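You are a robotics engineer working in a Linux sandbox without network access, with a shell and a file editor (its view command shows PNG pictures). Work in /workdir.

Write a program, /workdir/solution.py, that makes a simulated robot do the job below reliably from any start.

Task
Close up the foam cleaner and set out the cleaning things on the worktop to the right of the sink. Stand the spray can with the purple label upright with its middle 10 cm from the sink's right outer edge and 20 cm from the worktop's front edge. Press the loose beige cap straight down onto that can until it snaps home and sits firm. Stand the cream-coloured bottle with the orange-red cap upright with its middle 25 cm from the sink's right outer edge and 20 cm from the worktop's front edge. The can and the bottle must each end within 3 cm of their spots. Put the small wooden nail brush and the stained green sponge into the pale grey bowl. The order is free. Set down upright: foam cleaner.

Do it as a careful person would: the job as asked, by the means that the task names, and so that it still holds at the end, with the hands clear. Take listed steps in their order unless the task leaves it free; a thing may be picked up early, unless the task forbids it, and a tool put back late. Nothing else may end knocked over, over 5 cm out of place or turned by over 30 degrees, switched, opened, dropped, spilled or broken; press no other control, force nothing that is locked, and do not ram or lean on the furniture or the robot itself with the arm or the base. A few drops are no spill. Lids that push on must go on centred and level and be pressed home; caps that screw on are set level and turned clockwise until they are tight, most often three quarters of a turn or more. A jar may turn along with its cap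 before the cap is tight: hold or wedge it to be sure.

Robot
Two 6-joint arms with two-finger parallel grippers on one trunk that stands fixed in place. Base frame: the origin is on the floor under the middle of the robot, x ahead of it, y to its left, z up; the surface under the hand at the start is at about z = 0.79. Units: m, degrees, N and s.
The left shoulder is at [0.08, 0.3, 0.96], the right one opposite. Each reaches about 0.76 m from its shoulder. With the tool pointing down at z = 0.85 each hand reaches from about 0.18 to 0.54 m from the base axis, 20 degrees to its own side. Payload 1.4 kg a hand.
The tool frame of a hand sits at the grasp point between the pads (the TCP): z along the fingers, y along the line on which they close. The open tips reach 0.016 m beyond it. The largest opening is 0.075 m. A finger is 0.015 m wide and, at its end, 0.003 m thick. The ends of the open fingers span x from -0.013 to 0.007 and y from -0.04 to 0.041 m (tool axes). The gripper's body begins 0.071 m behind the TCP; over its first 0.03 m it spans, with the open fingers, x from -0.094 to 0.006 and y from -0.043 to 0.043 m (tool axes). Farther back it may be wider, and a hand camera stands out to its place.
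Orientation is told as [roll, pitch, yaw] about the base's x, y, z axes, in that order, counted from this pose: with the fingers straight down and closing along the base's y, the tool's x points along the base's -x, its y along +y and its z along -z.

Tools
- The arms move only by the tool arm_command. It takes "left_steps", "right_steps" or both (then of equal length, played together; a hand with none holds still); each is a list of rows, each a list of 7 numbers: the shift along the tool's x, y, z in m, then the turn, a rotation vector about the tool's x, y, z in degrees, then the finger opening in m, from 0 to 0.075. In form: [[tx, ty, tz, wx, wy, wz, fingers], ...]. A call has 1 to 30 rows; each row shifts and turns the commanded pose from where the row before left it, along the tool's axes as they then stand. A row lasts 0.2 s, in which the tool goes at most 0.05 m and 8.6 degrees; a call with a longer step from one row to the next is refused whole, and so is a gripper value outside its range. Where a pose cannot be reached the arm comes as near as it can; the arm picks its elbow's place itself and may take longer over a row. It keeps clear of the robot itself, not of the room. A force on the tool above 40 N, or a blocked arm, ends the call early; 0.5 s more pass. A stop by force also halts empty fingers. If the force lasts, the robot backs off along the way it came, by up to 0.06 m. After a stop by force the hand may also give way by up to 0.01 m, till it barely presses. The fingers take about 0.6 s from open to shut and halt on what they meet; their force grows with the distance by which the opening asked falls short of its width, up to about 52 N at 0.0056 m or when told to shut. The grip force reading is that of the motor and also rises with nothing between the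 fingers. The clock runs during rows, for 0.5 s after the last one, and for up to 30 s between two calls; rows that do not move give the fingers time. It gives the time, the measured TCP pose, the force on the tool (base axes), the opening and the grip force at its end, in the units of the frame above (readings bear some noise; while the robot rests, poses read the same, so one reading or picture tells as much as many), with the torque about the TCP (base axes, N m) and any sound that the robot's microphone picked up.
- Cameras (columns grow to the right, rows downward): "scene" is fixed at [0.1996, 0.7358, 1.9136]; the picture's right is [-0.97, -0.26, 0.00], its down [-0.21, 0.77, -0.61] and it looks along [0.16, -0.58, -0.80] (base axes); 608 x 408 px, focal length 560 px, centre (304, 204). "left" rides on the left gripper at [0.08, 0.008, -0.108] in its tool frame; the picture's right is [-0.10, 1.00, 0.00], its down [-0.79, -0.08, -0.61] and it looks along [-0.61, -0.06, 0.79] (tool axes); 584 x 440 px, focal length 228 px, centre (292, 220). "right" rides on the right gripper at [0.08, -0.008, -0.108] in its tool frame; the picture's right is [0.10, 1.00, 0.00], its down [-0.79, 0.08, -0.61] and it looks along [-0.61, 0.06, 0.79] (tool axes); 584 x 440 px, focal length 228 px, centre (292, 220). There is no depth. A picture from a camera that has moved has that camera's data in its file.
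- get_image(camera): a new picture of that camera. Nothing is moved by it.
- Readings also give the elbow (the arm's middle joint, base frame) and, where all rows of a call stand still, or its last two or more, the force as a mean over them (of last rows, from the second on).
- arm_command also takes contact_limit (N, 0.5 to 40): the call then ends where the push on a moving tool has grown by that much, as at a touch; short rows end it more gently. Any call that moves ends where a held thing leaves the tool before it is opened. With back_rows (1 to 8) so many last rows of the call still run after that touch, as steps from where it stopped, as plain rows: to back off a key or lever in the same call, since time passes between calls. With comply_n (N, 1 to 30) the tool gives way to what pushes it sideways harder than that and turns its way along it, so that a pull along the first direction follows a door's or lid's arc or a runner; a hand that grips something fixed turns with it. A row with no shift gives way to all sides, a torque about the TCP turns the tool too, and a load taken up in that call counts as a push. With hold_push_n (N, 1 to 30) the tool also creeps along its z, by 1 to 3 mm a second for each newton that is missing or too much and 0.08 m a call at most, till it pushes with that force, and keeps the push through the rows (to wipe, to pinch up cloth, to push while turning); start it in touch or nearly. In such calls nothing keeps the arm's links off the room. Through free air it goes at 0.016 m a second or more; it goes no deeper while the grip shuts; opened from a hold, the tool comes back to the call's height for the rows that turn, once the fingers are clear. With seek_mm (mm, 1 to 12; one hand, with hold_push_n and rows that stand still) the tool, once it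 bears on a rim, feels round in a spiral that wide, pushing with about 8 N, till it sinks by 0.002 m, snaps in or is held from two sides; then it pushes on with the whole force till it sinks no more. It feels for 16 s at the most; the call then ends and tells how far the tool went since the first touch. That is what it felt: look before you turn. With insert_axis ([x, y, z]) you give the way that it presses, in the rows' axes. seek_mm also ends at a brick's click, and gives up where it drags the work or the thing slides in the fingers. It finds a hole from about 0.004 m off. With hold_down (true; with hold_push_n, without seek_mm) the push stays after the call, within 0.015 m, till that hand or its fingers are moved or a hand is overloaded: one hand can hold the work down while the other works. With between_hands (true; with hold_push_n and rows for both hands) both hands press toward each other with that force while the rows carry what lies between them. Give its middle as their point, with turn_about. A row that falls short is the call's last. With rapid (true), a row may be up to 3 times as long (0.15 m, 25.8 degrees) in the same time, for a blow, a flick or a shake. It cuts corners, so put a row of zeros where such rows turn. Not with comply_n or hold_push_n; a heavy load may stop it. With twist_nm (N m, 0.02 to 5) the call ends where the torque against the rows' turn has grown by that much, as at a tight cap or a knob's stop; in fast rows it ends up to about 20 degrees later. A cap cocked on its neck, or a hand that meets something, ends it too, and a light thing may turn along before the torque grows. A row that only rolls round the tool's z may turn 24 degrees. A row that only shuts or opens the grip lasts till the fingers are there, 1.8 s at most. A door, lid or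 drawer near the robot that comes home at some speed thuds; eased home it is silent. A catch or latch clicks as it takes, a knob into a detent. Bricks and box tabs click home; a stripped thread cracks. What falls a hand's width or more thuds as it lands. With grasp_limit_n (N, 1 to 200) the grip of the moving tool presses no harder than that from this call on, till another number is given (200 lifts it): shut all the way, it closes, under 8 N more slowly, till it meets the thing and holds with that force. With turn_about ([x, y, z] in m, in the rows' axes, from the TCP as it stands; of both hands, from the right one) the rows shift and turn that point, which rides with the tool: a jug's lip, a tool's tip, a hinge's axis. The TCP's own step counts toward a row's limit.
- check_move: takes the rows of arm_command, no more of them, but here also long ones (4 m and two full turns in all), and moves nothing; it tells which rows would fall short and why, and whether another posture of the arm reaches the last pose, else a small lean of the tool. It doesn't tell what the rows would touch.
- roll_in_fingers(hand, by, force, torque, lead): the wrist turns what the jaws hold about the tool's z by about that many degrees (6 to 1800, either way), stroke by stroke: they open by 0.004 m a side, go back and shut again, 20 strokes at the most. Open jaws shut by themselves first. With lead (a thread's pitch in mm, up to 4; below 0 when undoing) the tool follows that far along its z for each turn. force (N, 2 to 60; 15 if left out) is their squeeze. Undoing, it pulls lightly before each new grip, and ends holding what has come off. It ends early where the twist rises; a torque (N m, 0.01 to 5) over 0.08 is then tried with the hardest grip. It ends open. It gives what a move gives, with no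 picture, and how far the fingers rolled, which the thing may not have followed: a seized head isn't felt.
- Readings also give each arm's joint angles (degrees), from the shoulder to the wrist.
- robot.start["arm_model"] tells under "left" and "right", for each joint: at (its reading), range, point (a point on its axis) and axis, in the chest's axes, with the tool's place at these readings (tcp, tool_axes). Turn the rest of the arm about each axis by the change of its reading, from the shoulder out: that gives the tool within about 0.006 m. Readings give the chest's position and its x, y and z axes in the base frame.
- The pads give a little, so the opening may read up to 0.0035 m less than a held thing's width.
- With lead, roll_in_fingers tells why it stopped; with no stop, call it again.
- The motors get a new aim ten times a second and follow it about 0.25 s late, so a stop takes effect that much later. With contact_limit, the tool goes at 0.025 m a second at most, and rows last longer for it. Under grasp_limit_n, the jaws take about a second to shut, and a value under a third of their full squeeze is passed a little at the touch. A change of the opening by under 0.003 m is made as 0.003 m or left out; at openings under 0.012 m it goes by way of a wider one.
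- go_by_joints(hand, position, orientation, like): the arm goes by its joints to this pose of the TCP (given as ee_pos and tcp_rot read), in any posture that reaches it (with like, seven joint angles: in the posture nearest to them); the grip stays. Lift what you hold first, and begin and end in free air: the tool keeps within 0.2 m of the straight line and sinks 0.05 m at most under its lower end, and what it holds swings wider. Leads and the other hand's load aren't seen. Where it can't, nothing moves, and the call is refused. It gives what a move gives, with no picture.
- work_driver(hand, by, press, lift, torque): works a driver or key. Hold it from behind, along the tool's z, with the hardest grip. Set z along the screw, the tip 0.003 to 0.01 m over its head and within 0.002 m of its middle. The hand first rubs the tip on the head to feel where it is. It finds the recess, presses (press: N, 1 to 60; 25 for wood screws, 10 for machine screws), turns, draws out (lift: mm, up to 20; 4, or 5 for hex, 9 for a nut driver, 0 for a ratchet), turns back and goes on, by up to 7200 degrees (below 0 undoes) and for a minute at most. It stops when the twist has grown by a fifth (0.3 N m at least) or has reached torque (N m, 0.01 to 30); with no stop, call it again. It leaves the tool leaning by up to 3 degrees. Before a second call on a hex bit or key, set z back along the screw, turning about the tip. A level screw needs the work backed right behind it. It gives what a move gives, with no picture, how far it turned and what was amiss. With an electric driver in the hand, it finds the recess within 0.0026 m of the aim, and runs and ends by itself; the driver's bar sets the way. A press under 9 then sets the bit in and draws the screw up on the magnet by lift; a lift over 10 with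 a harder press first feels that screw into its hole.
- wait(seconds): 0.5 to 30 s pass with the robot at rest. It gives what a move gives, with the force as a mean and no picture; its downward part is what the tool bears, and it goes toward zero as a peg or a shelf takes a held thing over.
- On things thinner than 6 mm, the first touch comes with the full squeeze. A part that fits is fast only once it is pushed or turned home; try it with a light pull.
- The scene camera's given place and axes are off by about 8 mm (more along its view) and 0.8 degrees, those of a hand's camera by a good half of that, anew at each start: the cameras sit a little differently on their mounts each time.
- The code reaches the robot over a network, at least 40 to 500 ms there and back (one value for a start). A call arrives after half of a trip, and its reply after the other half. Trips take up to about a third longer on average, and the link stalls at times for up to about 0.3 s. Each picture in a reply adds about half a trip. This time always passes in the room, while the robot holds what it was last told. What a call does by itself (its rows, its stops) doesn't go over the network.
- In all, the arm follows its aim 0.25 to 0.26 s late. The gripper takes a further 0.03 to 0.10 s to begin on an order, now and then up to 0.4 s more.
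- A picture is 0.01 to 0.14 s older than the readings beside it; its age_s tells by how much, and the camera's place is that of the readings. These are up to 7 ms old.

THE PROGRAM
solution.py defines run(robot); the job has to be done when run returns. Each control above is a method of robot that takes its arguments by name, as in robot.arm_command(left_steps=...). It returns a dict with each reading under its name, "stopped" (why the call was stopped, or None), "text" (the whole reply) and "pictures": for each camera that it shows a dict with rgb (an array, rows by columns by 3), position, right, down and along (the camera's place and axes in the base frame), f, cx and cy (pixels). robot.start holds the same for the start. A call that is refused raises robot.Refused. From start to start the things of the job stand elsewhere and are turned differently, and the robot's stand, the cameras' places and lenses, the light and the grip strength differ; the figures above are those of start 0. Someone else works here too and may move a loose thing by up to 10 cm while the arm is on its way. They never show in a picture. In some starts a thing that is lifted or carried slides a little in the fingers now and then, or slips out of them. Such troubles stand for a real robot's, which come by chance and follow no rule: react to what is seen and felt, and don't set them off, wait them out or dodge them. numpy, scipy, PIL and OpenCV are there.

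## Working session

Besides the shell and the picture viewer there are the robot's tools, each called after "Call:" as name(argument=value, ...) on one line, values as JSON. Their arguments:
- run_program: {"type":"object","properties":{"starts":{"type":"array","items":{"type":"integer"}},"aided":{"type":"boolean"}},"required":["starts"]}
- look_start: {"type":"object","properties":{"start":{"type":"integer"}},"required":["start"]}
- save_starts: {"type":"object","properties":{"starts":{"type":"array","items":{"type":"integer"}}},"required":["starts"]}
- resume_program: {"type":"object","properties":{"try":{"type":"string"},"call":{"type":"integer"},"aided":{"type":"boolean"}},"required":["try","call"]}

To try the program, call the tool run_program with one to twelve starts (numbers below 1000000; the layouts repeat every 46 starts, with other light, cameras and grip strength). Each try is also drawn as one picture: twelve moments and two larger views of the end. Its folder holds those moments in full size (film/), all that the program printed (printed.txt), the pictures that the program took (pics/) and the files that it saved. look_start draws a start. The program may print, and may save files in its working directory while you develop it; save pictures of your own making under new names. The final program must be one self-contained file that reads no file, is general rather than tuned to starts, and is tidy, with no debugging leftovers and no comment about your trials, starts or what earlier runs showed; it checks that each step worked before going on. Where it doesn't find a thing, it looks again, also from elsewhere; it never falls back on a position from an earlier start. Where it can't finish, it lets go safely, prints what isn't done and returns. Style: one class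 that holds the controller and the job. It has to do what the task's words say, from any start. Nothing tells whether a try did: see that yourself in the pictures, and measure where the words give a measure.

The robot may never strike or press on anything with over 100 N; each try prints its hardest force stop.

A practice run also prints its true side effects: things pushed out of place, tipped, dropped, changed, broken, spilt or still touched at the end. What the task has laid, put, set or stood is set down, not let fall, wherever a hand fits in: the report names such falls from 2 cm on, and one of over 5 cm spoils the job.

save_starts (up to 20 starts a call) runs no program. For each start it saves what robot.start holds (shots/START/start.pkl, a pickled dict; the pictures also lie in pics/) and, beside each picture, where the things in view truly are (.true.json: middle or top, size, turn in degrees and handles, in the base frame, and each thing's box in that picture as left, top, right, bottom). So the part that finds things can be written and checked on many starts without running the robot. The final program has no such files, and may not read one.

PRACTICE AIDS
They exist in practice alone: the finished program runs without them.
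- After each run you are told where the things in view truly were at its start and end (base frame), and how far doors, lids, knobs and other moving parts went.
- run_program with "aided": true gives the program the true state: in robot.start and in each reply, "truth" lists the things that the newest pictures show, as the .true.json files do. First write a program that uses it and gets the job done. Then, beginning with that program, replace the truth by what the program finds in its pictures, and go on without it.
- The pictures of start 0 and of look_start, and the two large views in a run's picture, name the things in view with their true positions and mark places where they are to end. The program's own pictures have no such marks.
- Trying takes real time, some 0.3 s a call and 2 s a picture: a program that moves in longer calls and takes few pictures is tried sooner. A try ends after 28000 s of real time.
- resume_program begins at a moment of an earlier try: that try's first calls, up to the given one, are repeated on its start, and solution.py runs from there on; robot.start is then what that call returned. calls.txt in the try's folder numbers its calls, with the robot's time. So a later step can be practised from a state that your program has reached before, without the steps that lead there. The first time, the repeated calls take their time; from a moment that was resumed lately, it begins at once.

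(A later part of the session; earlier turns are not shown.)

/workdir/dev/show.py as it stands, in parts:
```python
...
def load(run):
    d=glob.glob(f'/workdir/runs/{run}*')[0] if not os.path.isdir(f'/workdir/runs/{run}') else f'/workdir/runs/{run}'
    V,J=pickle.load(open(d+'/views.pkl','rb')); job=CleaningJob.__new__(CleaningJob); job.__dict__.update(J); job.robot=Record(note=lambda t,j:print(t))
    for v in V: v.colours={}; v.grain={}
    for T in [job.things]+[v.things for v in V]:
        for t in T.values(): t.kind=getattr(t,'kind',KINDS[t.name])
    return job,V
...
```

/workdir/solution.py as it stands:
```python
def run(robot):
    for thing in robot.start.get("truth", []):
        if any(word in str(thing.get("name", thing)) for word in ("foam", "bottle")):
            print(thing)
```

Call:
resume_program(try="031_start139", call=187, aided=true)

```text
start 139: the program ran to its end; ended at 352 s after 0 calls; force stops 0; side effects: none; picture: runs/035_start139/film.png
truly, at the start (base frame, m): foam cleaner can middle [0.649, -0.033, 0.865], turned 77.0 degrees; sink-side worktop top [0.44, -0.16, 0.79], turned -90.0 degrees; cream cleaner bottle middle [0.737, -0.061, 0.911], turned -98.0 degrees; nail brush middle [0.345, -0.425, 0.807], turned -126.0 degrees; cleaning bowl middle [0.521, -0.557, 0.824], turned -171.0 degrees; old scouring sponge middle [0.35, -0.25, 0.808]; used sediment cartridge middle [0.456, 0.25, 0.729], turned -89.0 degrees; used granular carbon cartridge middle [0.488, 0.195, 0.726], turned -90.0 degrees; foam can cap middle [0.35, -0.08, 0.813], turned -90.0 degrees; dish cloth middle [0.598, 0.361, 0.745], its own corners [[0.54, 0.398, 0.755], [0.653, 0.395, 0.754], [0.654, 0.35, 0.657], [0.542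, 0.342, 0.657]], 25% lying open; used sediment cartridge middle [0.464, 0.107, 0.727], turned -90.0 degrees; used carbon block cartridge middle [0.527, 0.135, 0.725], turned -80.0 degrees; chopstick middle [0.65, -0.175, 0.905], turned -90.0 degrees; chopstick middle [0.664, -0.176, 0.905], turned -90.0 degrees; chopstick middle [0.678, -0.177, 0.904], turned -90.0 degrees; chopstick holder middle [0.674, -0.149, 0.865], turned -94.0 degrees
truly, at the end (base frame, m): foam cleaner can middle [0.467, -0.089, 0.865], turned 43.0 degrees; cream cleaner bottle middle [0.472, -0.242, 0.911], turned -104.0 degrees; nail brush middle [0.518, -0.549, 0.826], turned -162.0 degrees; cleaning bowl middle [0.521, -0.557, 0.824], turned -171.0 degrees; old scouring sponge middle [0.525, -0.576, 0.855]; foam can cap middle [0.467, -0.089, 0.943], turned -92.0 degrees; cream cleaner bottle cap middle [0.472, -0.242, 1.026], turned -104.0 degrees; used sediment cartridge middle [0.464, 0.107, 0.727], turned -90.0 degrees; chopstick middle [0.65, -0.175, 0.905], turned -90.0 degrees; chopstick middle [0.664, -0.176, 0.905], turned -90.0 degrees; chopstick middle [0.678, -0.177, 0.904], turned -90.0 degrees; chopstick holder middle [0.674, -0.149, 0.865], turned -94.0 degrees; used carbon block cartridge middle [0.527, 0.135, 0.725], turned -80.0 degrees; chopstick middle [0.691, -0.177, 0.904], turned -90.0 degrees; drinking tap lever middle [0.751, 0.043, 0.829], turned to 90.0 degrees (shut 0.0, open 90.0); dish soap bottle cap middle [0.793, -0.034, 1.036], turned -96.0 degrees
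truly, parts that move: foam can button slides from 0 (shut) to 3 (open) mm: -0 at the start, -0 to -0 on the way, -0 at the end; drinking tap lever turns from 0 (shut) to 90 (open) degrees: 90 at the start, 90 to 90 on the way, 90 at the end
{'name': 'foam cleaner can', 'centre': [0.467, -0.089, 0.865], 'size': [0.062, 0.062, 0.15], 'yaw': 43.0, 'tilt': 0, 'foot_top_z': [0.79, 0.94]}
{'name': 'cream cleaner bottle', 'centre': [0.472, -0.242, 0.911], 'size': [0.08, 0.045, 0.243], 'yaw': -104.0, 'tilt': 0, 'foot_top_z': [0.79, 1.033]}
{'name': 'foam can button', 'centre': [0.467, -0.089, 0.951], 'handles': [[0.467, -0.089, 0.958]], 'moves': 'slides', 'axis': [0.0, 0.0, -1.0], 'now': -0.0, 'shut_open': [0.0, 0.003]}
{'name': 'foam can cap', 'centre': [0.467, -0.089, 0.943], 'size': [0.061, 0.061, 0.046], 'yaw': -92.0, 'tilt': 0, 'foot_top_z': [0.92, 0.966]}
{'name': 'cream cleaner bottle cap', 'centre': [0.472, -0.242, 1.026], 'size': [0.032, 0.032, 0.02], 'yaw': -104.0, 'tilt': 0, 'foot_top_z': [1.016, 1.036]}
```

Call:
resume_program(try="031_start140", call=176, aided=true)

```text
start 140: the program ran to its end; ended at 348 s after 0 calls; force stops 0; side effects: none; picture: runs/036_start140/film.png
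truly, at the start (base frame, m): foam cleaner can middle [0.563, -0.068, 0.865], turned 131.0 degrees; sink-side worktop top [0.44, -0.16, 0.79], turned -90.0 degrees; cream cleaner bottle middle [0.737, -0.061, 0.911], turned -98.0 degrees; nail brush middle [0.397, -0.36, 0.807], turned -54.0 degrees; cleaning bowl middle [0.604, -0.437, 0.824], turned -25.0 degrees; old scouring sponge middle [0.35, -0.25, 0.808]; used sediment cartridge middle [0.456, 0.25, 0.729], turned -89.0 degrees; used granular carbon cartridge middle [0.488, 0.195, 0.726], turned -90.0 degrees; foam can cap middle [0.35, -0.08, 0.813], turned -90.0 degrees; dish cloth middle [0.598, 0.361, 0.745], its own corners [[0.54, 0.398, 0.755], [0.653, 0.395, 0.754], [0.654, 0.35, 0.657], [0.542, 0.342, 0.657]], 25% lying open; used sediment cartridge middle [0.464, 0.107, 0.727], turned -90.0 degrees; used carbon block cartridge middle [0.527, 0.135, 0.725], turned -80.0 degrees; chopstick middle [0.65, -0.175, 0.905], turned -90.0 degrees; chopstick middle [0.664, -0.176, 0.905], turned -90.0 degrees; foam can button middle [0.563, -0.068, 0.951], slid to -0.0 (shut 0.0, open 0.003); chopstick middle [0.678, -0.177, 0.904], turned -90.0 degrees
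truly, at the end (base frame, m): foam cleaner can middle [0.468, -0.095, 0.865], turned 140.0 degrees; sink-side worktop top [0.44, -0.16, 0.79], turned -90.0 degrees; cream cleaner bottle middle [0.47, -0.243, 0.911], turned -98.0 degrees; nail brush middle [0.599, -0.441, 0.826], turned -34.0 degrees; cleaning bowl middle [0.604, -0.437, 0.824], turned -25.0 degrees; old scouring sponge middle [0.611, -0.427, 0.857]; foam can cap middle [0.468, -0.095, 0.943], turned -84.0 degrees; cream cleaner bottle cap middle [0.47, -0.243, 1.026], turned -98.0 degrees; chopstick middle [0.65, -0.175, 0.905], turned -90.0 degrees; chopstick middle [0.664, -0.176, 0.905], turned -90.0 degrees; chopstick middle [0.678, -0.177, 0.904], turned -90.0 degrees; chopstick middle [0.691, -0.177, 0.904], turned -90.0 degrees; chopstick holder middle [0.674, -0.149, 0.865], turned -94.0 degrees; used sediment cartridge middle [0.464, 0.107, 0.727], turned -90.0 degrees; used carbon block cartridge middle [0.527, 0.135, 0.725], turned -80.0 degrees; dish soap bottle cap middle [0.793, -0.034, 1.036], turned -96.0 degrees
truly, parts that move: foam can button slides from 0 (shut) to 3 (open) mm: -0 at the start, -0 to -0 on the way, -0 at the end; mixer lever turns from 0 (shut) to 28 (open) degrees: 0 at the start, 0 to 0 on the way, 0 at the end; mixer spout turns from 0 (shut) to 80 (open) degrees: 0 at the start, 0 to 0 on the way, 0 at the end; top drawer slides from 0 (shut) to 400 (open) mm: 0 at the start, 0 to 0 on the way, 0 at the end; drinking tap lever turns from 0 (shut) to 90 (open) degrees: 90 at the start, 90 to 90 on the way, 90 at the end
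{'name': 'foam cleaner can', 'centre': [0.468, -0.095, 0.865], 'size': [0.062, 0.062, 0.15], 'yaw': 140.0, 'tilt': 0, 'foot_top_z': [0.79, 0.94]}
{'name': 'cream cleaner bottle', 'centre': [0.47, -0.243, 0.911], 'size': [0.08, 0.045, 0.243], 'yaw': -98.0, 'tilt': 0, 'foot_top_z': [0.79, 1.033]}
{'name': 'foam can button', 'centre': [0.468, -0.095, 0.951], 'handles': [[0.468, -0.095, 0.958]], 'moves': 'slides', 'axis': [0.0, 0.0, -1.0], 'now': -0.0, 'shut_open': [0.0, 0.003]}
{'name': 'foam can cap', 'centre': [0.468, -0.095, 0.943], 'size': [0.061, 0.061, 0.046], 'yaw': -84.0, 'tilt': 0, 'foot_top_z': [0.92, 0.966]}
{'name': 'cream cleaner bottle cap', 'centre': [0.47, -0.243, 1.026], 'size': [0.032, 0.032, 0.02], 'yaw': -98.0, 'tilt': 0, 'foot_top_z': [1.016, 1.036]}
```

Call:
resume_program(try="031_start142", call=172, aided=true)

```text
start 142: the program ran to its end; ended at 309 s after 0 calls; force stops 0; side effects: none; picture: runs/037_start142/film.png
truly, at the start (base frame, m): foam cleaner can middle [0.617, 0.077, 0.865], turned 46.0 degrees; sink-side worktop top [0.44, -0.06, 0.79], turned -90.0 degrees; cream cleaner bottle middle [0.737, 0.039, 0.911], turned -98.0 degrees; nail brush middle [0.294, -0.401, 0.807], turned 78.0 degrees; cleaning bowl middle [0.519, -0.474, 0.824], turned 169.0 degrees; old scouring sponge middle [0.35, -0.15, 0.808]; used sediment cartridge middle [0.456, 0.35, 0.729], turned -89.0 degrees; used granular carbon cartridge middle [0.488, 0.295, 0.726], turned -90.0 degrees; used sediment cartridge middle [0.464, 0.207, 0.727], turned -90.0 degrees; used carbon block cartridge middle [0.527, 0.235, 0.725], turned -80.0 degrees; foam can cap middle [0.35, 0.02, 0.813], turned -90.0 degrees; dish cloth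 middle [0.598, 0.461, 0.745], its own corners [[0.54, 0.498, 0.755], [0.653, 0.495, 0.754], [0.654, 0.45, 0.657], [0.542, 0.442, 0.657]], 25% lying open; foam can button middle [0.617, 0.077, 0.951], slid to -0.0 (shut 0.0, open 0.003); chopstick middle [0.65, -0.075, 0.905], turned -90.0 degrees; chopstick middle [0.664, -0.076, 0.905], turned -90.0 degrees; mixer heat knob middle [0.715, 0.446, 0.846], turned to -0.0 degrees (shut 0.0, open 96.0)
truly, at the end (base frame, m): foam cleaner can middle [0.468, 0.008, 0.865], turned 56.0 degrees; cream cleaner bottle middle [0.466, -0.142, 0.911], turned -102.0 degrees; nail brush middle [0.514, -0.474, 0.826], turned 101.0 degrees; cleaning bowl middle [0.519, -0.474, 0.824], turned 169.0 degrees; old scouring sponge middle [0.534, -0.471, 0.86]; foam can cap middle [0.468, 0.009, 0.944], turned -92.0 degrees; cream cleaner bottle cap middle [0.466, -0.142, 1.026], turned -102.0 degrees; chopstick middle [0.65, -0.075, 0.905], turned -90.0 degrees; used sediment cartridge middle [0.464, 0.207, 0.727], turned -90.0 degrees; chopstick middle [0.664, -0.076, 0.905], turned -90.0 degrees; chopstick middle [0.678, -0.077, 0.904], turned -90.0 degrees; chopstick holder middle [0.674, -0.049, 0.865], turned -94.0 degrees; chopstick middle [0.691, -0.077, 0.904], turned -90.0 degrees; used carbon block cartridge middle [0.527, 0.235, 0.725], turned -80.0 degrees; used granular carbon cartridge middle [0.488, 0.295, 0.726], turned -90.0 degrees; used sediment cartridge middle [0.456, 0.35, 0.729], turned -89.0 degrees
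truly, parts that move: foam can button slides from 0 (shut) to 3 (open) mm: -0 at the start, -0 to -0 on the way, -0 at the end; mixer heat knob turns from 0 (shut) to 96 (open) degrees: -0 at the start, -0 to -0 on the way, -0 at the end; drinking tap lever turns from 0 (shut) to 90 (open) degrees: 90 at the start, 90 to 90 on the way, 90 at the end
{'name': 'foam cleaner can', 'centre': [0.468, 0.008, 0.865], 'size': [0.062, 0.062, 0.15], 'yaw': 56.0, 'tilt': 0, 'foot_top_z': [0.79, 0.94]}
{'name': 'cream cleaner bottle', 'centre': [0.466, -0.142, 0.911], 'size': [0.08, 0.045, 0.243], 'yaw': -102.0, 'tilt': 0, 'foot_top_z': [0.79, 1.033]}
{'name': 'foam can button', 'centre': [0.468, 0.008, 0.951], 'handles': [[0.468, 0.008, 0.958]], 'moves': 'slides', 'axis': [0.0, 0.0, -1.0], 'now': -0.0, 'shut_open': [0.0, 0.003]}
{'name': 'foam can cap', 'centre': [0.468, 0.009, 0.944], 'size': [0.061, 0.061, 0.046], 'yaw': -92.0, 'tilt': 0, 'foot_top_z': [0.921, 0.967]}
{'name': 'cream cleaner bottle cap', 'centre': [0.466, -0.142, 1.026], 'size': [0.032, 0.032, 0.02], 'yaw': -102.0, 'tilt': 0, 'foot_top_z': [1.016, 1.036]}
```

Call:
resume_program(try="031_start143", call=190, aided=true)

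```text
start 143: the program ran to its end; ended at 378 s after 0 calls; force stops 0; side effects: none; picture: runs/038_start143/film.png
truly, at the start (base frame, m): foam cleaner can middle [0.679, 0.142, 0.865], turned -114.0 degrees; sink-side worktop top [0.44, 0.04, 0.79], turned -90.0 degrees; cream cleaner bottle middle [0.737, 0.139, 0.911], turned -98.0 degrees; nail brush middle [0.35, -0.154, 0.807], turned 141.0 degrees; cleaning bowl middle [0.509, -0.356, 0.824], turned -39.0 degrees; old scouring sponge middle [0.35, -0.05, 0.808]; used sediment cartridge middle [0.464, 0.307, 0.727], turned -90.0 degrees; foam can cap middle [0.35, 0.12, 0.813], turned -90.0 degrees; used granular carbon cartridge middle [0.488, 0.395, 0.726], turned -90.0 degrees; used carbon block cartridge middle [0.527, 0.335, 0.725], turned -80.0 degrees; used sediment cartridge middle [0.456, 0.45, 0.729], turned -89.0 degrees; top drawer middle [0.489, -0.422, 0.627], slid to 0.0 (shut 0.0, open 0.4); foam can button middle [0.679, 0.142, 0.951], slid to -0.0 (shut 0.0, open 0.003); adjustable spanner middle [0.68, -0.48, 0.798], turned -78.0 degrees; dish cloth middle [0.598, 0.561, 0.745], its own corners [[0.54, 0.598, 0.755], [0.653, 0.595, 0.754], [0.654, 0.55, 0.657], [0.542, 0.542, 0.657]], 25% lying open; drinking tap lever middle [0.751, 0.243, 0.829], turned to 90.0 degrees (shut 0.0, open 90.0)
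truly, at the end (base frame, m): foam cleaner can middle [0.467, 0.109, 0.865], turned -118.0 degrees; sink-side worktop top [0.44, 0.04, 0.79], turned -90.0 degrees; cream cleaner bottle middle [0.467, -0.042, 0.911], turned -111.0 degrees; nail brush middle [0.507, -0.359, 0.826], turned 144.0 degrees; cleaning bowl middle [0.509, -0.356, 0.824], turned -39.0 degrees; old scouring sponge middle [0.519, -0.345, 0.858]; foam can cap middle [0.467, 0.109, 0.943], turned -96.0 degrees; cream cleaner bottle cap middle [0.467, -0.042, 1.026], turned -111.0 degrees; chopstick middle [0.649, 0.034, 0.898], turned -56.0 degrees; chopstick middle [0.663, 0.033, 0.898], turned -56.0 degrees; chopstick middle [0.677, 0.032, 0.898], turned -56.0 degrees; used sediment cartridge middle [0.464, 0.307, 0.727], turned -90.0 degrees; chopstick holder middle [0.674, 0.05, 0.865], turned -93.0 degrees; chopstick middle [0.691, 0.032, 0.898], turned -56.0 degrees; used carbon block cartridge middle [0.527, 0.335, 0.725], turned -80.0 degrees; bottle brush middle [0.4, -0.85, 0.822], turned -90.0 degrees
truly, parts that move: top drawer slides from 0 (shut) to 400 (open) mm: 0 at the start, 0 to 0 on the way, 0 at the end; foam can button slides from 0 (shut) to 3 (open) mm: -0 at the start, -0 to -0 on the way, -0 at the end; drinking tap lever turns from 0 (shut) to 90 (open) degrees: 90 at the start, 90 to 90 on the way, 90 at the end; middle drawer slides from 0 (shut) to 400 (open) mm: 0 at the start, 0 to 0 on the way, 0 at the end
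{'name': 'foam cleaner can', 'centre': [0.467, 0.109, 0.865], 'size': [0.062, 0.062, 0.15], 'yaw': -118.0, 'tilt': 0, 'foot_top_z': [0.79, 0.94]}
{'name': 'cream cleaner bottle', 'centre': [0.467, -0.042, 0.911], 'size': [0.08, 0.045, 0.243], 'yaw': -111.0, 'tilt': 0, 'foot_top_z': [0.79, 1.033]}
{'name': 'foam can button', 'centre': [0.467, 0.109, 0.951], 'handles': [[0.467, 0.109, 0.958]], 'moves': 'slides', 'axis': [0.0, 0.0, -1.0], 'now': -0.0, 'shut_open': [0.0, 0.003]}
{'name': 'foam can cap', 'centre': [0.467, 0.109, 0.943], 'size': [0.061, 0.061, 0.046], 'yaw': -96.0, 'tilt': 0, 'foot_top_z': [0.92, 0.966]}
{'name': 'cream cleaner bottle cap', 'centre': [0.467, -0.042, 1.026], 'size': [0.032, 0.032, 0.02], 'yaw': -111.0, 'tilt': 0, 'foot_top_z': [1.016, 1.036]}
```

Call:
resume_program(try="031_start144", call=179, aided=true)

```text
start 144: the program ran to its end; ended at 324 s after 0 calls; force stops 0; side effects: none; picture: runs/039_start144/film.png
truly, at the start (base frame, m): foam cleaner can middle [0.631, -0.019, 0.867], turned 2.0 degrees; sink-side worktop top [0.44, -0.16, 0.79], turned -90.0 degrees; cream cleaner bottle middle [0.737, -0.061, 0.911], turned -98.0 degrees; nail brush middle [0.319, -0.373, 0.807], turned -86.0 degrees; cleaning bowl middle [0.57, -0.441, 0.824], turned -113.0 degrees; old scouring sponge middle [0.35, -0.25, 0.808]; used sediment cartridge middle [0.456, 0.25, 0.729], turned -89.0 degrees; used granular carbon cartridge middle [0.488, 0.195, 0.726], turned -90.0 degrees; foam can cap middle [0.35, -0.08, 0.813], turned -90.0 degrees; dish cloth middle [0.598, 0.361, 0.745], its own corners [[0.54, 0.398, 0.755], [0.653, 0.395, 0.754], [0.654, 0.35, 0.657], [0.542, 0.342, 0.657]], 25% lying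 open; used sediment cartridge middle [0.464, 0.107, 0.727], turned -90.0 degrees; used carbon block cartridge middle [0.527, 0.135, 0.725], turned -80.0 degrees; chopstick middle [0.65, -0.175, 0.905], turned -90.0 degrees; chopstick middle [0.664, -0.176, 0.905], turned -90.0 degrees; chopstick middle [0.678, -0.177, 0.904], turned -90.0 degrees; mixer lever middle [0.716, 0.312, 0.876], turned to 0.0 degrees (shut 0.0, open 28.0)
truly, at the end (base frame, m): foam cleaner can middle [0.471, -0.087, 0.865], turned -34.0 degrees; sink-side worktop top [0.44, -0.16, 0.79], turned -90.0 degrees; cream cleaner bottle middle [0.475, -0.246, 0.911], turned -98.0 degrees; cleaning bowl middle [0.568, -0.442, 0.824], turned -109.0 degrees; old scouring sponge middle [0.579, -0.433, 0.859]; foam can cap middle [0.471, -0.087, 0.944], turned -91.0 degrees; cream cleaner bottle cap middle [0.475, -0.246, 1.026], turned -98.0 degrees; chopstick middle [0.65, -0.175, 0.905], turned -90.0 degrees; chopstick middle [0.664, -0.176, 0.905], turned -90.0 degrees; chopstick middle [0.678, -0.177, 0.904], turned -90.0 degrees; chopstick holder middle [0.674, -0.149, 0.865], turned -94.0 degrees; chopstick middle [0.691, -0.177, 0.904], turned -90.0 degrees; used sediment cartridge middle [0.464, 0.107, 0.727], turned -90.0 degrees; used carbon block cartridge middle [0.527, 0.135, 0.725], turned -80.0 degrees; used granular carbon cartridge middle [0.488, 0.195, 0.726], turned -90.0 degrees; dish soap bottle cap middle [0.793, -0.034, 1.036], turned -96.0 degrees
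truly, parts that move: mixer lever turns from 0 (shut) to 28 (open) degrees: 0 at the start, 0 to 0 on the way, 0 at the end; foam can button slides from 0 (shut) to 3 (open) mm: -0 at the start, -0 to -0 on the way, -0 at the end; mixer spout turns from 0 (shut) to 80 (open) degrees: 0 at the start, 0 to 0 on the way, 0 at the end; top drawer slides from 0 (shut) to 400 (open) mm: 0 at the start, 0 to 0 on the way, 0 at the end; drinking tap lever turns from 0 (shut) to 90 (open) degrees: 90 at the start, 90 to 90 on the way, 90 at the end
{'name': 'foam cleaner can', 'centre': [0.471, -0.087, 0.865], 'size': [0.062, 0.062, 0.15], 'yaw': -34.0, 'tilt': 0, 'foot_top_z': [0.79, 0.94]}
{'name': 'cream cleaner bottle', 'centre': [0.475, -0.246, 0.911], 'size': [0.08, 0.045, 0.243], 'yaw': -98.0, 'tilt': 0, 'foot_top_z': [0.79, 1.033]}
{'name': 'foam can button', 'centre': [0.471, -0.087, 0.951], 'handles': [[0.471, -0.087, 0.958]], 'moves': 'slides', 'axis': [0.0, 0.0, -1.0], 'now': -0.0, 'shut_open': [0.0, 0.003]}
{'name': 'foam can cap', 'centre': [0.471, -0.087, 0.944], 'size': [0.061, 0.061, 0.046], 'yaw': -91.0, 'tilt': 0, 'foot_top_z': [0.921, 0.967]}
{'name': 'cream cleaner bottle cap', 'centre': [0.475, -0.246, 1.026], 'size': [0.032, 0.032, 0.02], 'yaw': -98.0, 'tilt': 0, 'foot_top_z': [1.016, 1.036]}
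```

Call:
resume_program(try="031_start233", call=213, aided=true)

```text
start 233: the program ran to its end; ended at 446 s after 0 calls; force stops 0; side effects: none; picture: runs/040_start233/film.png
truly, at the start (base frame, m): foam cleaner can middle [0.774, -0.174, 0.865], turned 126.0 degrees; sink-side worktop top [0.44, -0.16, 0.79], turned -90.0 degrees; cream cleaner bottle middle [0.737, -0.061, 0.911], turned -98.0 degrees; nail brush middle [0.371, -0.38, 0.807], turned 37.0 degrees; cleaning bowl middle [0.603, -0.442, 0.824], turned -111.0 degrees; old scouring sponge middle [0.35, -0.25, 0.808]; used sediment cartridge middle [0.456, 0.25, 0.729], turned -89.0 degrees; used granular carbon cartridge middle [0.488, 0.195, 0.726], turned -90.0 degrees; foam can cap middle [0.35, -0.08, 0.813], turned -90.0 degrees; dish cloth middle [0.598, 0.361, 0.745], its own corners [[0.54, 0.398, 0.755], [0.653, 0.395, 0.754], [0.654, 0.35, 0.657], [0.542, 0.342, 0.657]], 25% lying open; used sediment cartridge middle [0.464, 0.107, 0.727], turned -90.0 degrees; used carbon block cartridge middle [0.527, 0.135, 0.725], turned -80.0 degrees; chopstick middle [0.65, -0.175, 0.905], turned -90.0 degrees; chopstick middle [0.664, -0.176, 0.905], turned -90.0 degrees; chopstick middle [0.678, -0.177, 0.904], turned -90.0 degrees; chopstick holder middle [0.674, -0.149, 0.865], turned -94.0 degrees
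truly, at the end (base frame, m): foam cleaner can middle [0.47, -0.091, 0.865], turned 137.0 degrees; sink-side worktop top [0.44, -0.16, 0.79], turned -90.0 degrees; cream cleaner bottle middle [0.472, -0.237, 0.911], turned -95.0 degrees; cleaning bowl middle [0.603, -0.443, 0.824], turned -110.0 degrees; old scouring sponge middle [0.605, -0.427, 0.855]; foam can cap middle [0.47, -0.091, 0.944], turned -82.0 degrees; cream cleaner bottle cap middle [0.472, -0.237, 1.026], turned -95.0 degrees; chopstick middle [0.642, -0.162, 0.897], turned -61.0 degrees; chopstick middle [0.656, -0.164, 0.897], turned -61.0 degrees; chopstick middle [0.67, -0.165, 0.897], turned -61.0 degrees; chopstick middle [0.684, -0.166, 0.897], turned -61.0 degrees; chopstick holder middle [0.672, -0.147, 0.865], turned -95.0 degrees; used sediment cartridge middle [0.464, 0.107, 0.727], turned -90.0 degrees; used carbon block cartridge middle [0.527, 0.135, 0.725], turned -80.0 degrees; used granular carbon cartridge middle [0.488, 0.195, 0.726], turned -90.0 degrees; dish soap bottle cap middle [0.793, -0.034, 1.036], turned -96.0 degrees
truly, parts that move: foam can button slides from 0 (shut) to 3 (open) mm: -0 at the start, -0 to -0 on the way, -0 at the end; top drawer slides from 0 (shut) to 400 (open) mm: 0 at the start, 0 to 0 on the way, 0 at the end; drinking tap lever turns from 0 (shut) to 90 (open) degrees: 90 at the start, 90 to 90 on the way, 90 at the end
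{'name': 'foam cleaner can', 'centre': [0.47, -0.091, 0.865], 'size': [0.062, 0.062, 0.15], 'yaw': 137.0, 'tilt': 0, 'foot_top_z': [0.79, 0.94]}
{'name': 'cream cleaner bottle', 'centre': [0.472, -0.237, 0.911], 'size': [0.08, 0.045, 0.243], 'yaw': -95.0, 'tilt': 0, 'foot_top_z': [0.79, 1.033]}
{'name': 'foam can button', 'centre': [0.47, -0.091, 0.951], 'handles': [[0.47, -0.091, 0.958]], 'moves': 'slides', 'axis': [0.0, 0.0, -1.0], 'now': -0.0, 'shut_open': [0.0, 0.003]}
{'name': 'foam can cap', 'centre': [0.47, -0.091, 0.944], 'size': [0.061, 0.061, 0.046], 'yaw': -82.0, 'tilt': 0, 'foot_top_z': [0.921, 0.967]}
{'name': 'cream cleaner bottle cap', 'centre': [0.472, -0.237, 1.026], 'size': [0.032, 0.032, 0.02], 'yaw': -95.0, 'tilt': 0, 'foot_top_z': [1.016, 1.036]}
```

Call:
resume_program(try="031_start239", call=205, aided=true)

```text
start 239: the program ran to its end; ended at 380 s after 0 calls; force stops 0; side effects: none; picture: runs/041_start239/film.png
truly, at the start (base frame, m): foam cleaner can middle [0.786, -0.16, 0.865], turned -157.0 degrees; sink-side worktop top [0.44, -0.16, 0.79], turned -90.0 degrees; cream cleaner bottle middle [0.737, -0.061, 0.911], turned -98.0 degrees; nail brush middle [0.392, -0.4, 0.807], turned -111.0 degrees; cleaning bowl middle [0.57, -0.416, 0.824], turned 172.0 degrees; old scouring sponge middle [0.35, -0.25, 0.808]; used sediment cartridge middle [0.456, 0.25, 0.729], turned -89.0 degrees; used granular carbon cartridge middle [0.488, 0.195, 0.726], turned -90.0 degrees; foam can cap middle [0.35, -0.08, 0.813], turned -90.0 degrees; dish cloth middle [0.598, 0.361, 0.745], its own corners [[0.54, 0.398, 0.755], [0.653, 0.395, 0.754], [0.654, 0.35, 0.657], [0.542, 0.342, 0.657]], 25% lying open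; used sediment cartridge middle [0.464, 0.107, 0.727], turned -90.0 degrees; used carbon block cartridge middle [0.527, 0.135, 0.725], turned -80.0 degrees; chopstick middle [0.65, -0.175, 0.905], turned -90.0 degrees; chopstick middle [0.664, -0.176, 0.905], turned -90.0 degrees; chopstick middle [0.678, -0.177, 0.904], turned -90.0 degrees; mixer lever middle [0.716, 0.312, 0.876], turned to 0.0 degrees (shut 0.0, open 28.0)
truly, at the end (base frame, m): foam cleaner can middle [0.473, -0.089, 0.865], turned -145.0 degrees; sink-side worktop top [0.44, -0.16, 0.79], turned -90.0 degrees; cream cleaner bottle middle [0.475, -0.242, 0.911], turned -96.0 degrees; nail brush middle [0.569, -0.41, 0.826], turned -154.0 degrees; cleaning bowl middle [0.57, -0.416, 0.824], turned 172.0 degrees; old scouring sponge middle [0.573, -0.427, 0.858]; foam can cap middle [0.474, -0.089, 0.944], turned -91.0 degrees; cream cleaner bottle cap middle [0.475, -0.242, 1.026], turned -96.0 degrees; chopstick middle [0.644, -0.162, 0.898], turned -81.0 degrees; chopstick middle [0.658, -0.163, 0.898], turned -85.0 degrees; chopstick middle [0.671, -0.165, 0.898], turned -83.0 degrees; chopstick middle [0.686, -0.166, 0.898], turned -84.0 degrees; chopstick holder middle [0.672, -0.147, 0.865], turned -96.0 degrees; used sediment cartridge middle [0.464, 0.107, 0.727], turned -90.0 degrees; used carbon block cartridge middle [0.527, 0.135, 0.725], turned -80.0 degrees; used granular carbon cartridge middle [0.488, 0.195, 0.726], turned -90.0 degrees
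truly, parts that move: mixer lever turns from 0 (shut) to 28 (open) degrees: 0 at the start, 0 to 0 on the way, 0 at the end; mixer spout turns from 0 (shut) to 80 (open) degrees: 0 at the start, 0 to 0 on the way, 0 at the end; top drawer slides from 0 (shut) to 400 (open) mm: 0 at the start, 0 to 0 on the way, 0 at the end; tank cupboard door turns from 0 (shut) to 110 (open) degrees: 0 at the start, 0 to 0 on the way, 0 at the end; drinking tap lever turns from 0 (shut) to 90 (open) degrees: 90 at the start, 90 to 90 on the way, 90 at the end
{'name': 'foam cleaner can', 'centre': [0.473, -0.089, 0.865], 'size': [0.062, 0.062, 0.15], 'yaw': -145.0, 'tilt': 0, 'foot_top_z': [0.79, 0.94]}
{'name': 'cream cleaner bottle', 'centre': [0.475, -0.242, 0.911], 'size': [0.08, 0.045, 0.243], 'yaw': -96.0, 'tilt': 0, 'foot_top_z': [0.79, 1.033]}
{'name': 'foam can cap', 'centre': [0.474, -0.089, 0.944], 'size': [0.061, 0.061, 0.046], 'yaw': -91.0, 'tilt': 0, 'foot_top_z': [0.921, 0.967]}
{'name': 'cream cleaner bottle cap', 'centre': [0.475, -0.242, 1.026], 'size': [0.032, 0.032, 0.02], 'yaw': -96.0, 'tilt': 0, 'foot_top_z': [1.016, 1.036]}
```

```bash
cd /workdir; cp dev/final_v6.py solution.py; md5sum solution.py runs/031_start145/solution.py
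```

```text
4f1c3cbe7ee4ab379265246d8043ca06  solution.py
4f1c3cbe7ee4ab379265246d8043ca06  runs/031_start145/solution.py
```

View /workdir/runs/031_start143/film.png

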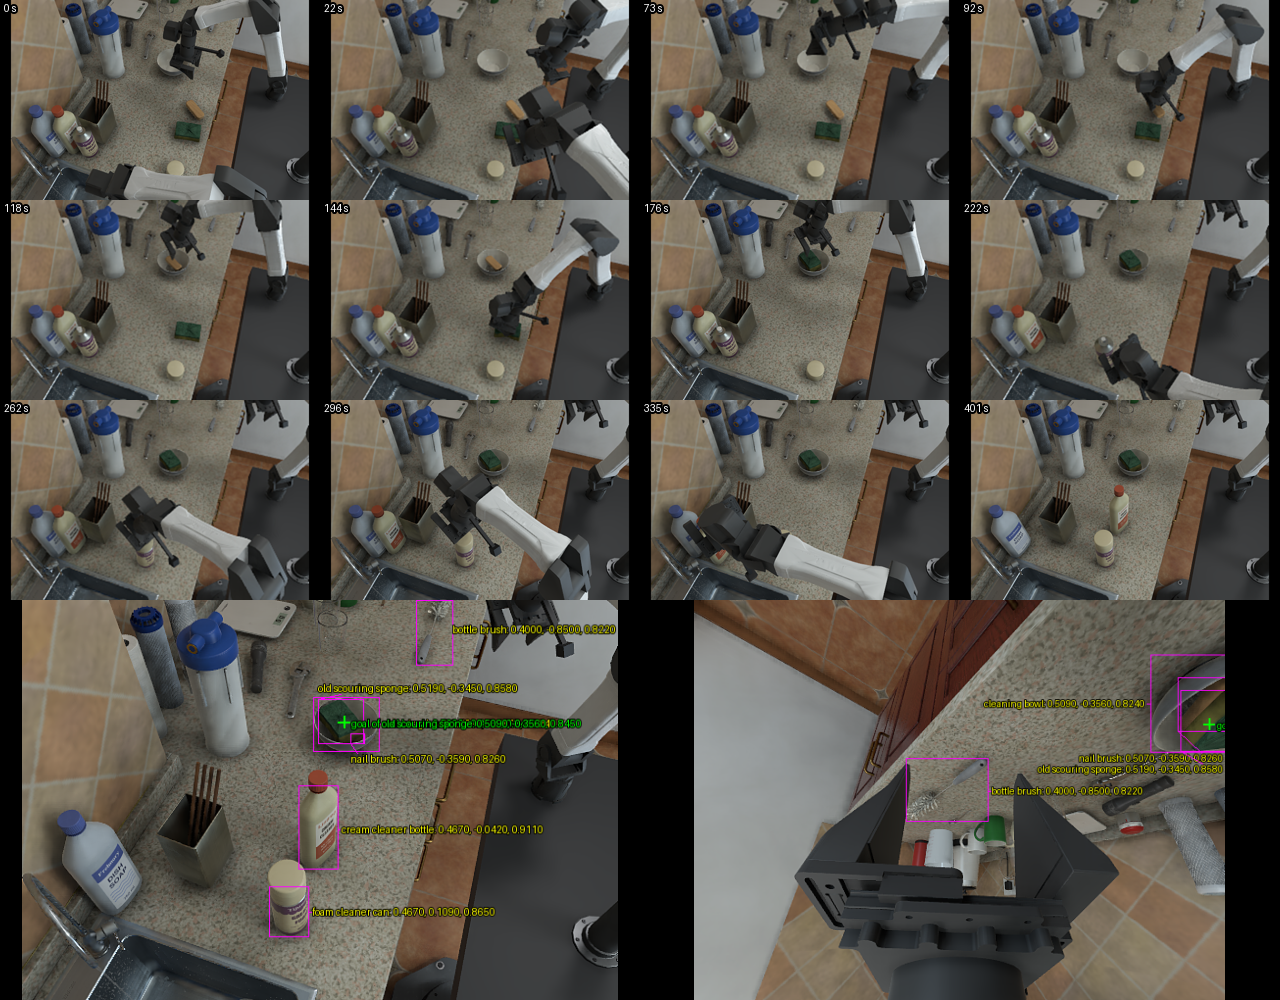

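```bash
cd /workdir
python3 - <<'EOF'
import json,glob
for f in sorted(glob.glob('shots/5/pics/*.true.json')):
    d=json.load(open(f))
    things=d if isinstance(d,list) else d.get('things',d)
    for t in things:
        if 'chopstick' in t['name']: print(f.split('/')[-1],t)
EOF
ls runs/031_start143/pics | grep png | tail -22 | tr '\n' ' '; echo; sed -n 150,196p runs/031_start143/calls.txt | tr '\n' ';'; echo; ls runs/030_start130; cat dev/t_press.py | head -30
```

```text
000_left.true.json {'name': 'chopstick holder', 'centre': [0.674, 0.051, 0.865], 'size': [0.1, 0.08, 0.15], 'yaw': -94.0, 'tilt': 0, 'foot_top_z': [0.79, 0.94], 'box': [50, 303, 167, 435]}
000_right.true.json {'name': 'chopstick holder', 'centre': [0.674, 0.051, 0.865], 'size': [0.1, 0.08, 0.15], 'yaw': -94.0, 'tilt': 0, 'foot_top_z': [0.79, 0.94], 'box': [455, 311, 584, 440]}
000_scene.true.json {'name': 'chopstick holder', 'centre': [0.674, 0.051, 0.865], 'size': [0.1, 0.08, 0.15], 'yaw': -94.0, 'tilt': 0, 'foot_top_z': [0.79, 0.94], 'box': [153, 258, 233, 375]}
140_left.png 142_left.png 147_left.png 159_left.png 173_left.png 174_scene.png 177_left.png 179_left.png 181_left.png 187_left.png 194_scene.png 196_left.png 197_scene.png 200_left.png 202_left.png 205_left.png 210_left.png 212_left.png 220_left.png 222_left.png 224_left.png 228_right.png 
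150 306.6 s arm_command;151 306.9 s get_image;152 309.5 s arm_command;153 309.8 s get_image;154 312.2 s arm_command;155 313.4 s arm_command;156 314.9 s arm_command;157 317.4 s arm_command;158 317.7 s get_image;159 322.0 s arm_command;160 323.4 s wait;161 324.4 s go_by_joints;162 326.1 s arm_command;163 329.6 s arm_command;164 329.9 s get_image;165 333.4 s arm_command;166 333.8 s get_image;167 335.4 s get_image;168 337.9 s arm_command;169 340.1 s arm_command;170 340.6 s get_image;171 343.6 s arm_command;172 343.9 s get_image;173 346.7 s arm_command;174 348.0 s arm_command;175 348.3 s get_image;176 349.9 s arm_command;177 351.4 s arm_command;178 353.9 s arm_command;179 354.2 s get_image;180 362.2 s arm_command;181 362.5 s get_image;182 364.2 s arm_command;183 365.4 s arm_command;184 367.5 s arm_command;185 369.0 s arm_command;186 372.4 s arm_command;187 373.9 s arm_command;188 374.3 s get_image;189 377.4 s arm_command;190 377.7 s get_image;191 381.3 s arm_command;192 381.7 s get_image;193 389.3 s arm_command;194 394.6 s arm_command;195 394.9 s get_image;196 400.8 s arm_command;
calls.txt
film
film.png
log.pkl
notes.txt
pics
printed.txt
solution.py
views.pkl
import re,glob,sys,numpy as np
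for pat in sys.argv[1:]:
  for f in sorted(glob.glob(f'/workdir/runs/{pat}_*/notes.txt')):
    P=[(int(m[1]),np.array(m[2].split(),float),m[3]=='True') for m in re.finditer(r'press (\d+) \[(.*?)\] \[.*?\] (\w+)',open(f).read())]
    if P: print(f.split('/')[-2][9:].rjust(4),' '.join('%d:%.0f/%.0f%s'%(n,np.hypot(*p[:2]),p[2],'*' if s else '') for n,p,s in P))
```

```bash
cd /workdir; grep -l chopstick\" shots/*/pics/*.true.json | head -3; python3 - <<'EOF'
import json,glob,cv2,numpy as np
n=0
for f in sorted(glob.glob('shots/0/pics/*.true.json')):
    d=json.load(open(f)); things=d if isinstance(d,list) else d.get('things',d)
    for t in things:
        if t['name']=='chopstick' and n<2: print(t); n+=1
d='runs/031_start143/pics/'
tiles=[]
for n in ['174_scene','177_left','181_left','187_left','194_scene','196_left','197_scene','200_left']:
    im=cv2.imread(d+n+'.png')
    if 'scene' in n: im=cv2.resize(im[100:408,20:429],(584,440))
    else: im=np.ascontiguousarray(im[::-1,::-1])
    im=cv2.resize(im,(438,330)); cv2.putText(im,n,(3,18),0,0.6,(0,255,255),2); tiles.append(im)
cv2.imwrite('pics/c143.png',np.vstack([np.hstack(tiles[:4]),np.hstack(tiles[4:])]))
EOF
python3 dev/t_press.py 028 029 030
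```

```text
shots/0/pics/000_left.true.json
shots/0/pics/000_right.true.json
shots/0/pics/000_scene.true.json
{'name': 'chopstick', 'centre': [0.65, -0.125, 0.905], 'size': [0.007, 0.006, 0.24], 'yaw': -90.0, 'tilt': 24, 'foot_top_z': [0.793, 1.016]}
{'name': 'chopstick', 'centre': [0.664, -0.126, 0.905], 'size': [0.007, 0.006, 0.24], 'yaw': -90.0, 'tilt': 24, 'foot_top_z': [0.793, 1.016]}
 110 3:2/2* 7:2/2* 11:1/3* 15:3/4*
 111 3:1/0* 7:2/0* 11:2/1* 15:3/2*
 112 3:1/2 7:0/3 11:0/3* 15:0/3*
 113 3:0/-0 7:1/-0 11:1/-1* 15:1/-1*
 114 3:1/1 7:1/2 11:2/2* 15:2/2*
 115 3:1/-0 7:1/-1 11:2/-1* 15:2/-1*
 116 3:2/2* 7:2/2* 11:2/3* 15:2/3*
 117 3:1/1* 7:2/2* 11:2/3* 15:2/3*
 118 3:2/1* 7:2/2* 11:3/2* 15:3/3*
 119 3:1/0 7:2/0 11:3/-0* 15:3/0*
 120 3:1/-0* 7:2/1* 11:2/1* 15:2/2*
 121 3:2/0 7:2/0 11:3/-0* 15:4/0*
 122 3:1/0 7:1/0 11:1/-0* 15:2/-0*
 123 3:1/2 7:2/2 11:2/2* 15:2/2*
 124 3:1/-2 7:2/-2 11:2/-2* 15:3/-2*
 125 3:3/0* 7:3/1* 11:3/1* 15:4/1*
 126 3:0/0 7:0/1 11:1/-0* 15:1/0*
 127 3:0/-0 7:1/-0 11:1/-0* 15:2/0*
 128 3:1/-1 7:1/-0 11:1/-1* 15:1/-0*
 129 3:0/-0 7:0/0 11:1/-0* 15:2/0*
 105 3:3/1 7:3/1 11:3/1* 15:3/1*
 121 3:2/0 7:2/1 11:2/0* 15:3/1*
 128 3:1/-1* 7:1/-1* 11:2/-0* 15:2/1*
 130 3:2/1* 7:2/2* 11:3/2* 15:3/2*
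 131 3:4/-1 7:4/-1 11:5/-1 15:3/-1* 19:3/-1*
 132 3:1/-0 7:0/-1 11:2/-1 15:1/-1* 19:2/-1*
 133 3:1/-0* 7:2/0* 11:2/0* 15:2/1*
 134 3:3/3* 7:3/4* 11:4/4* 15:4/5*
 135 3:1/2* 7:1/2* 11:2/3* 15:2/3*
  89 3:1/-0* 7:2/-0* 11:2/0* 15:2/0*
```

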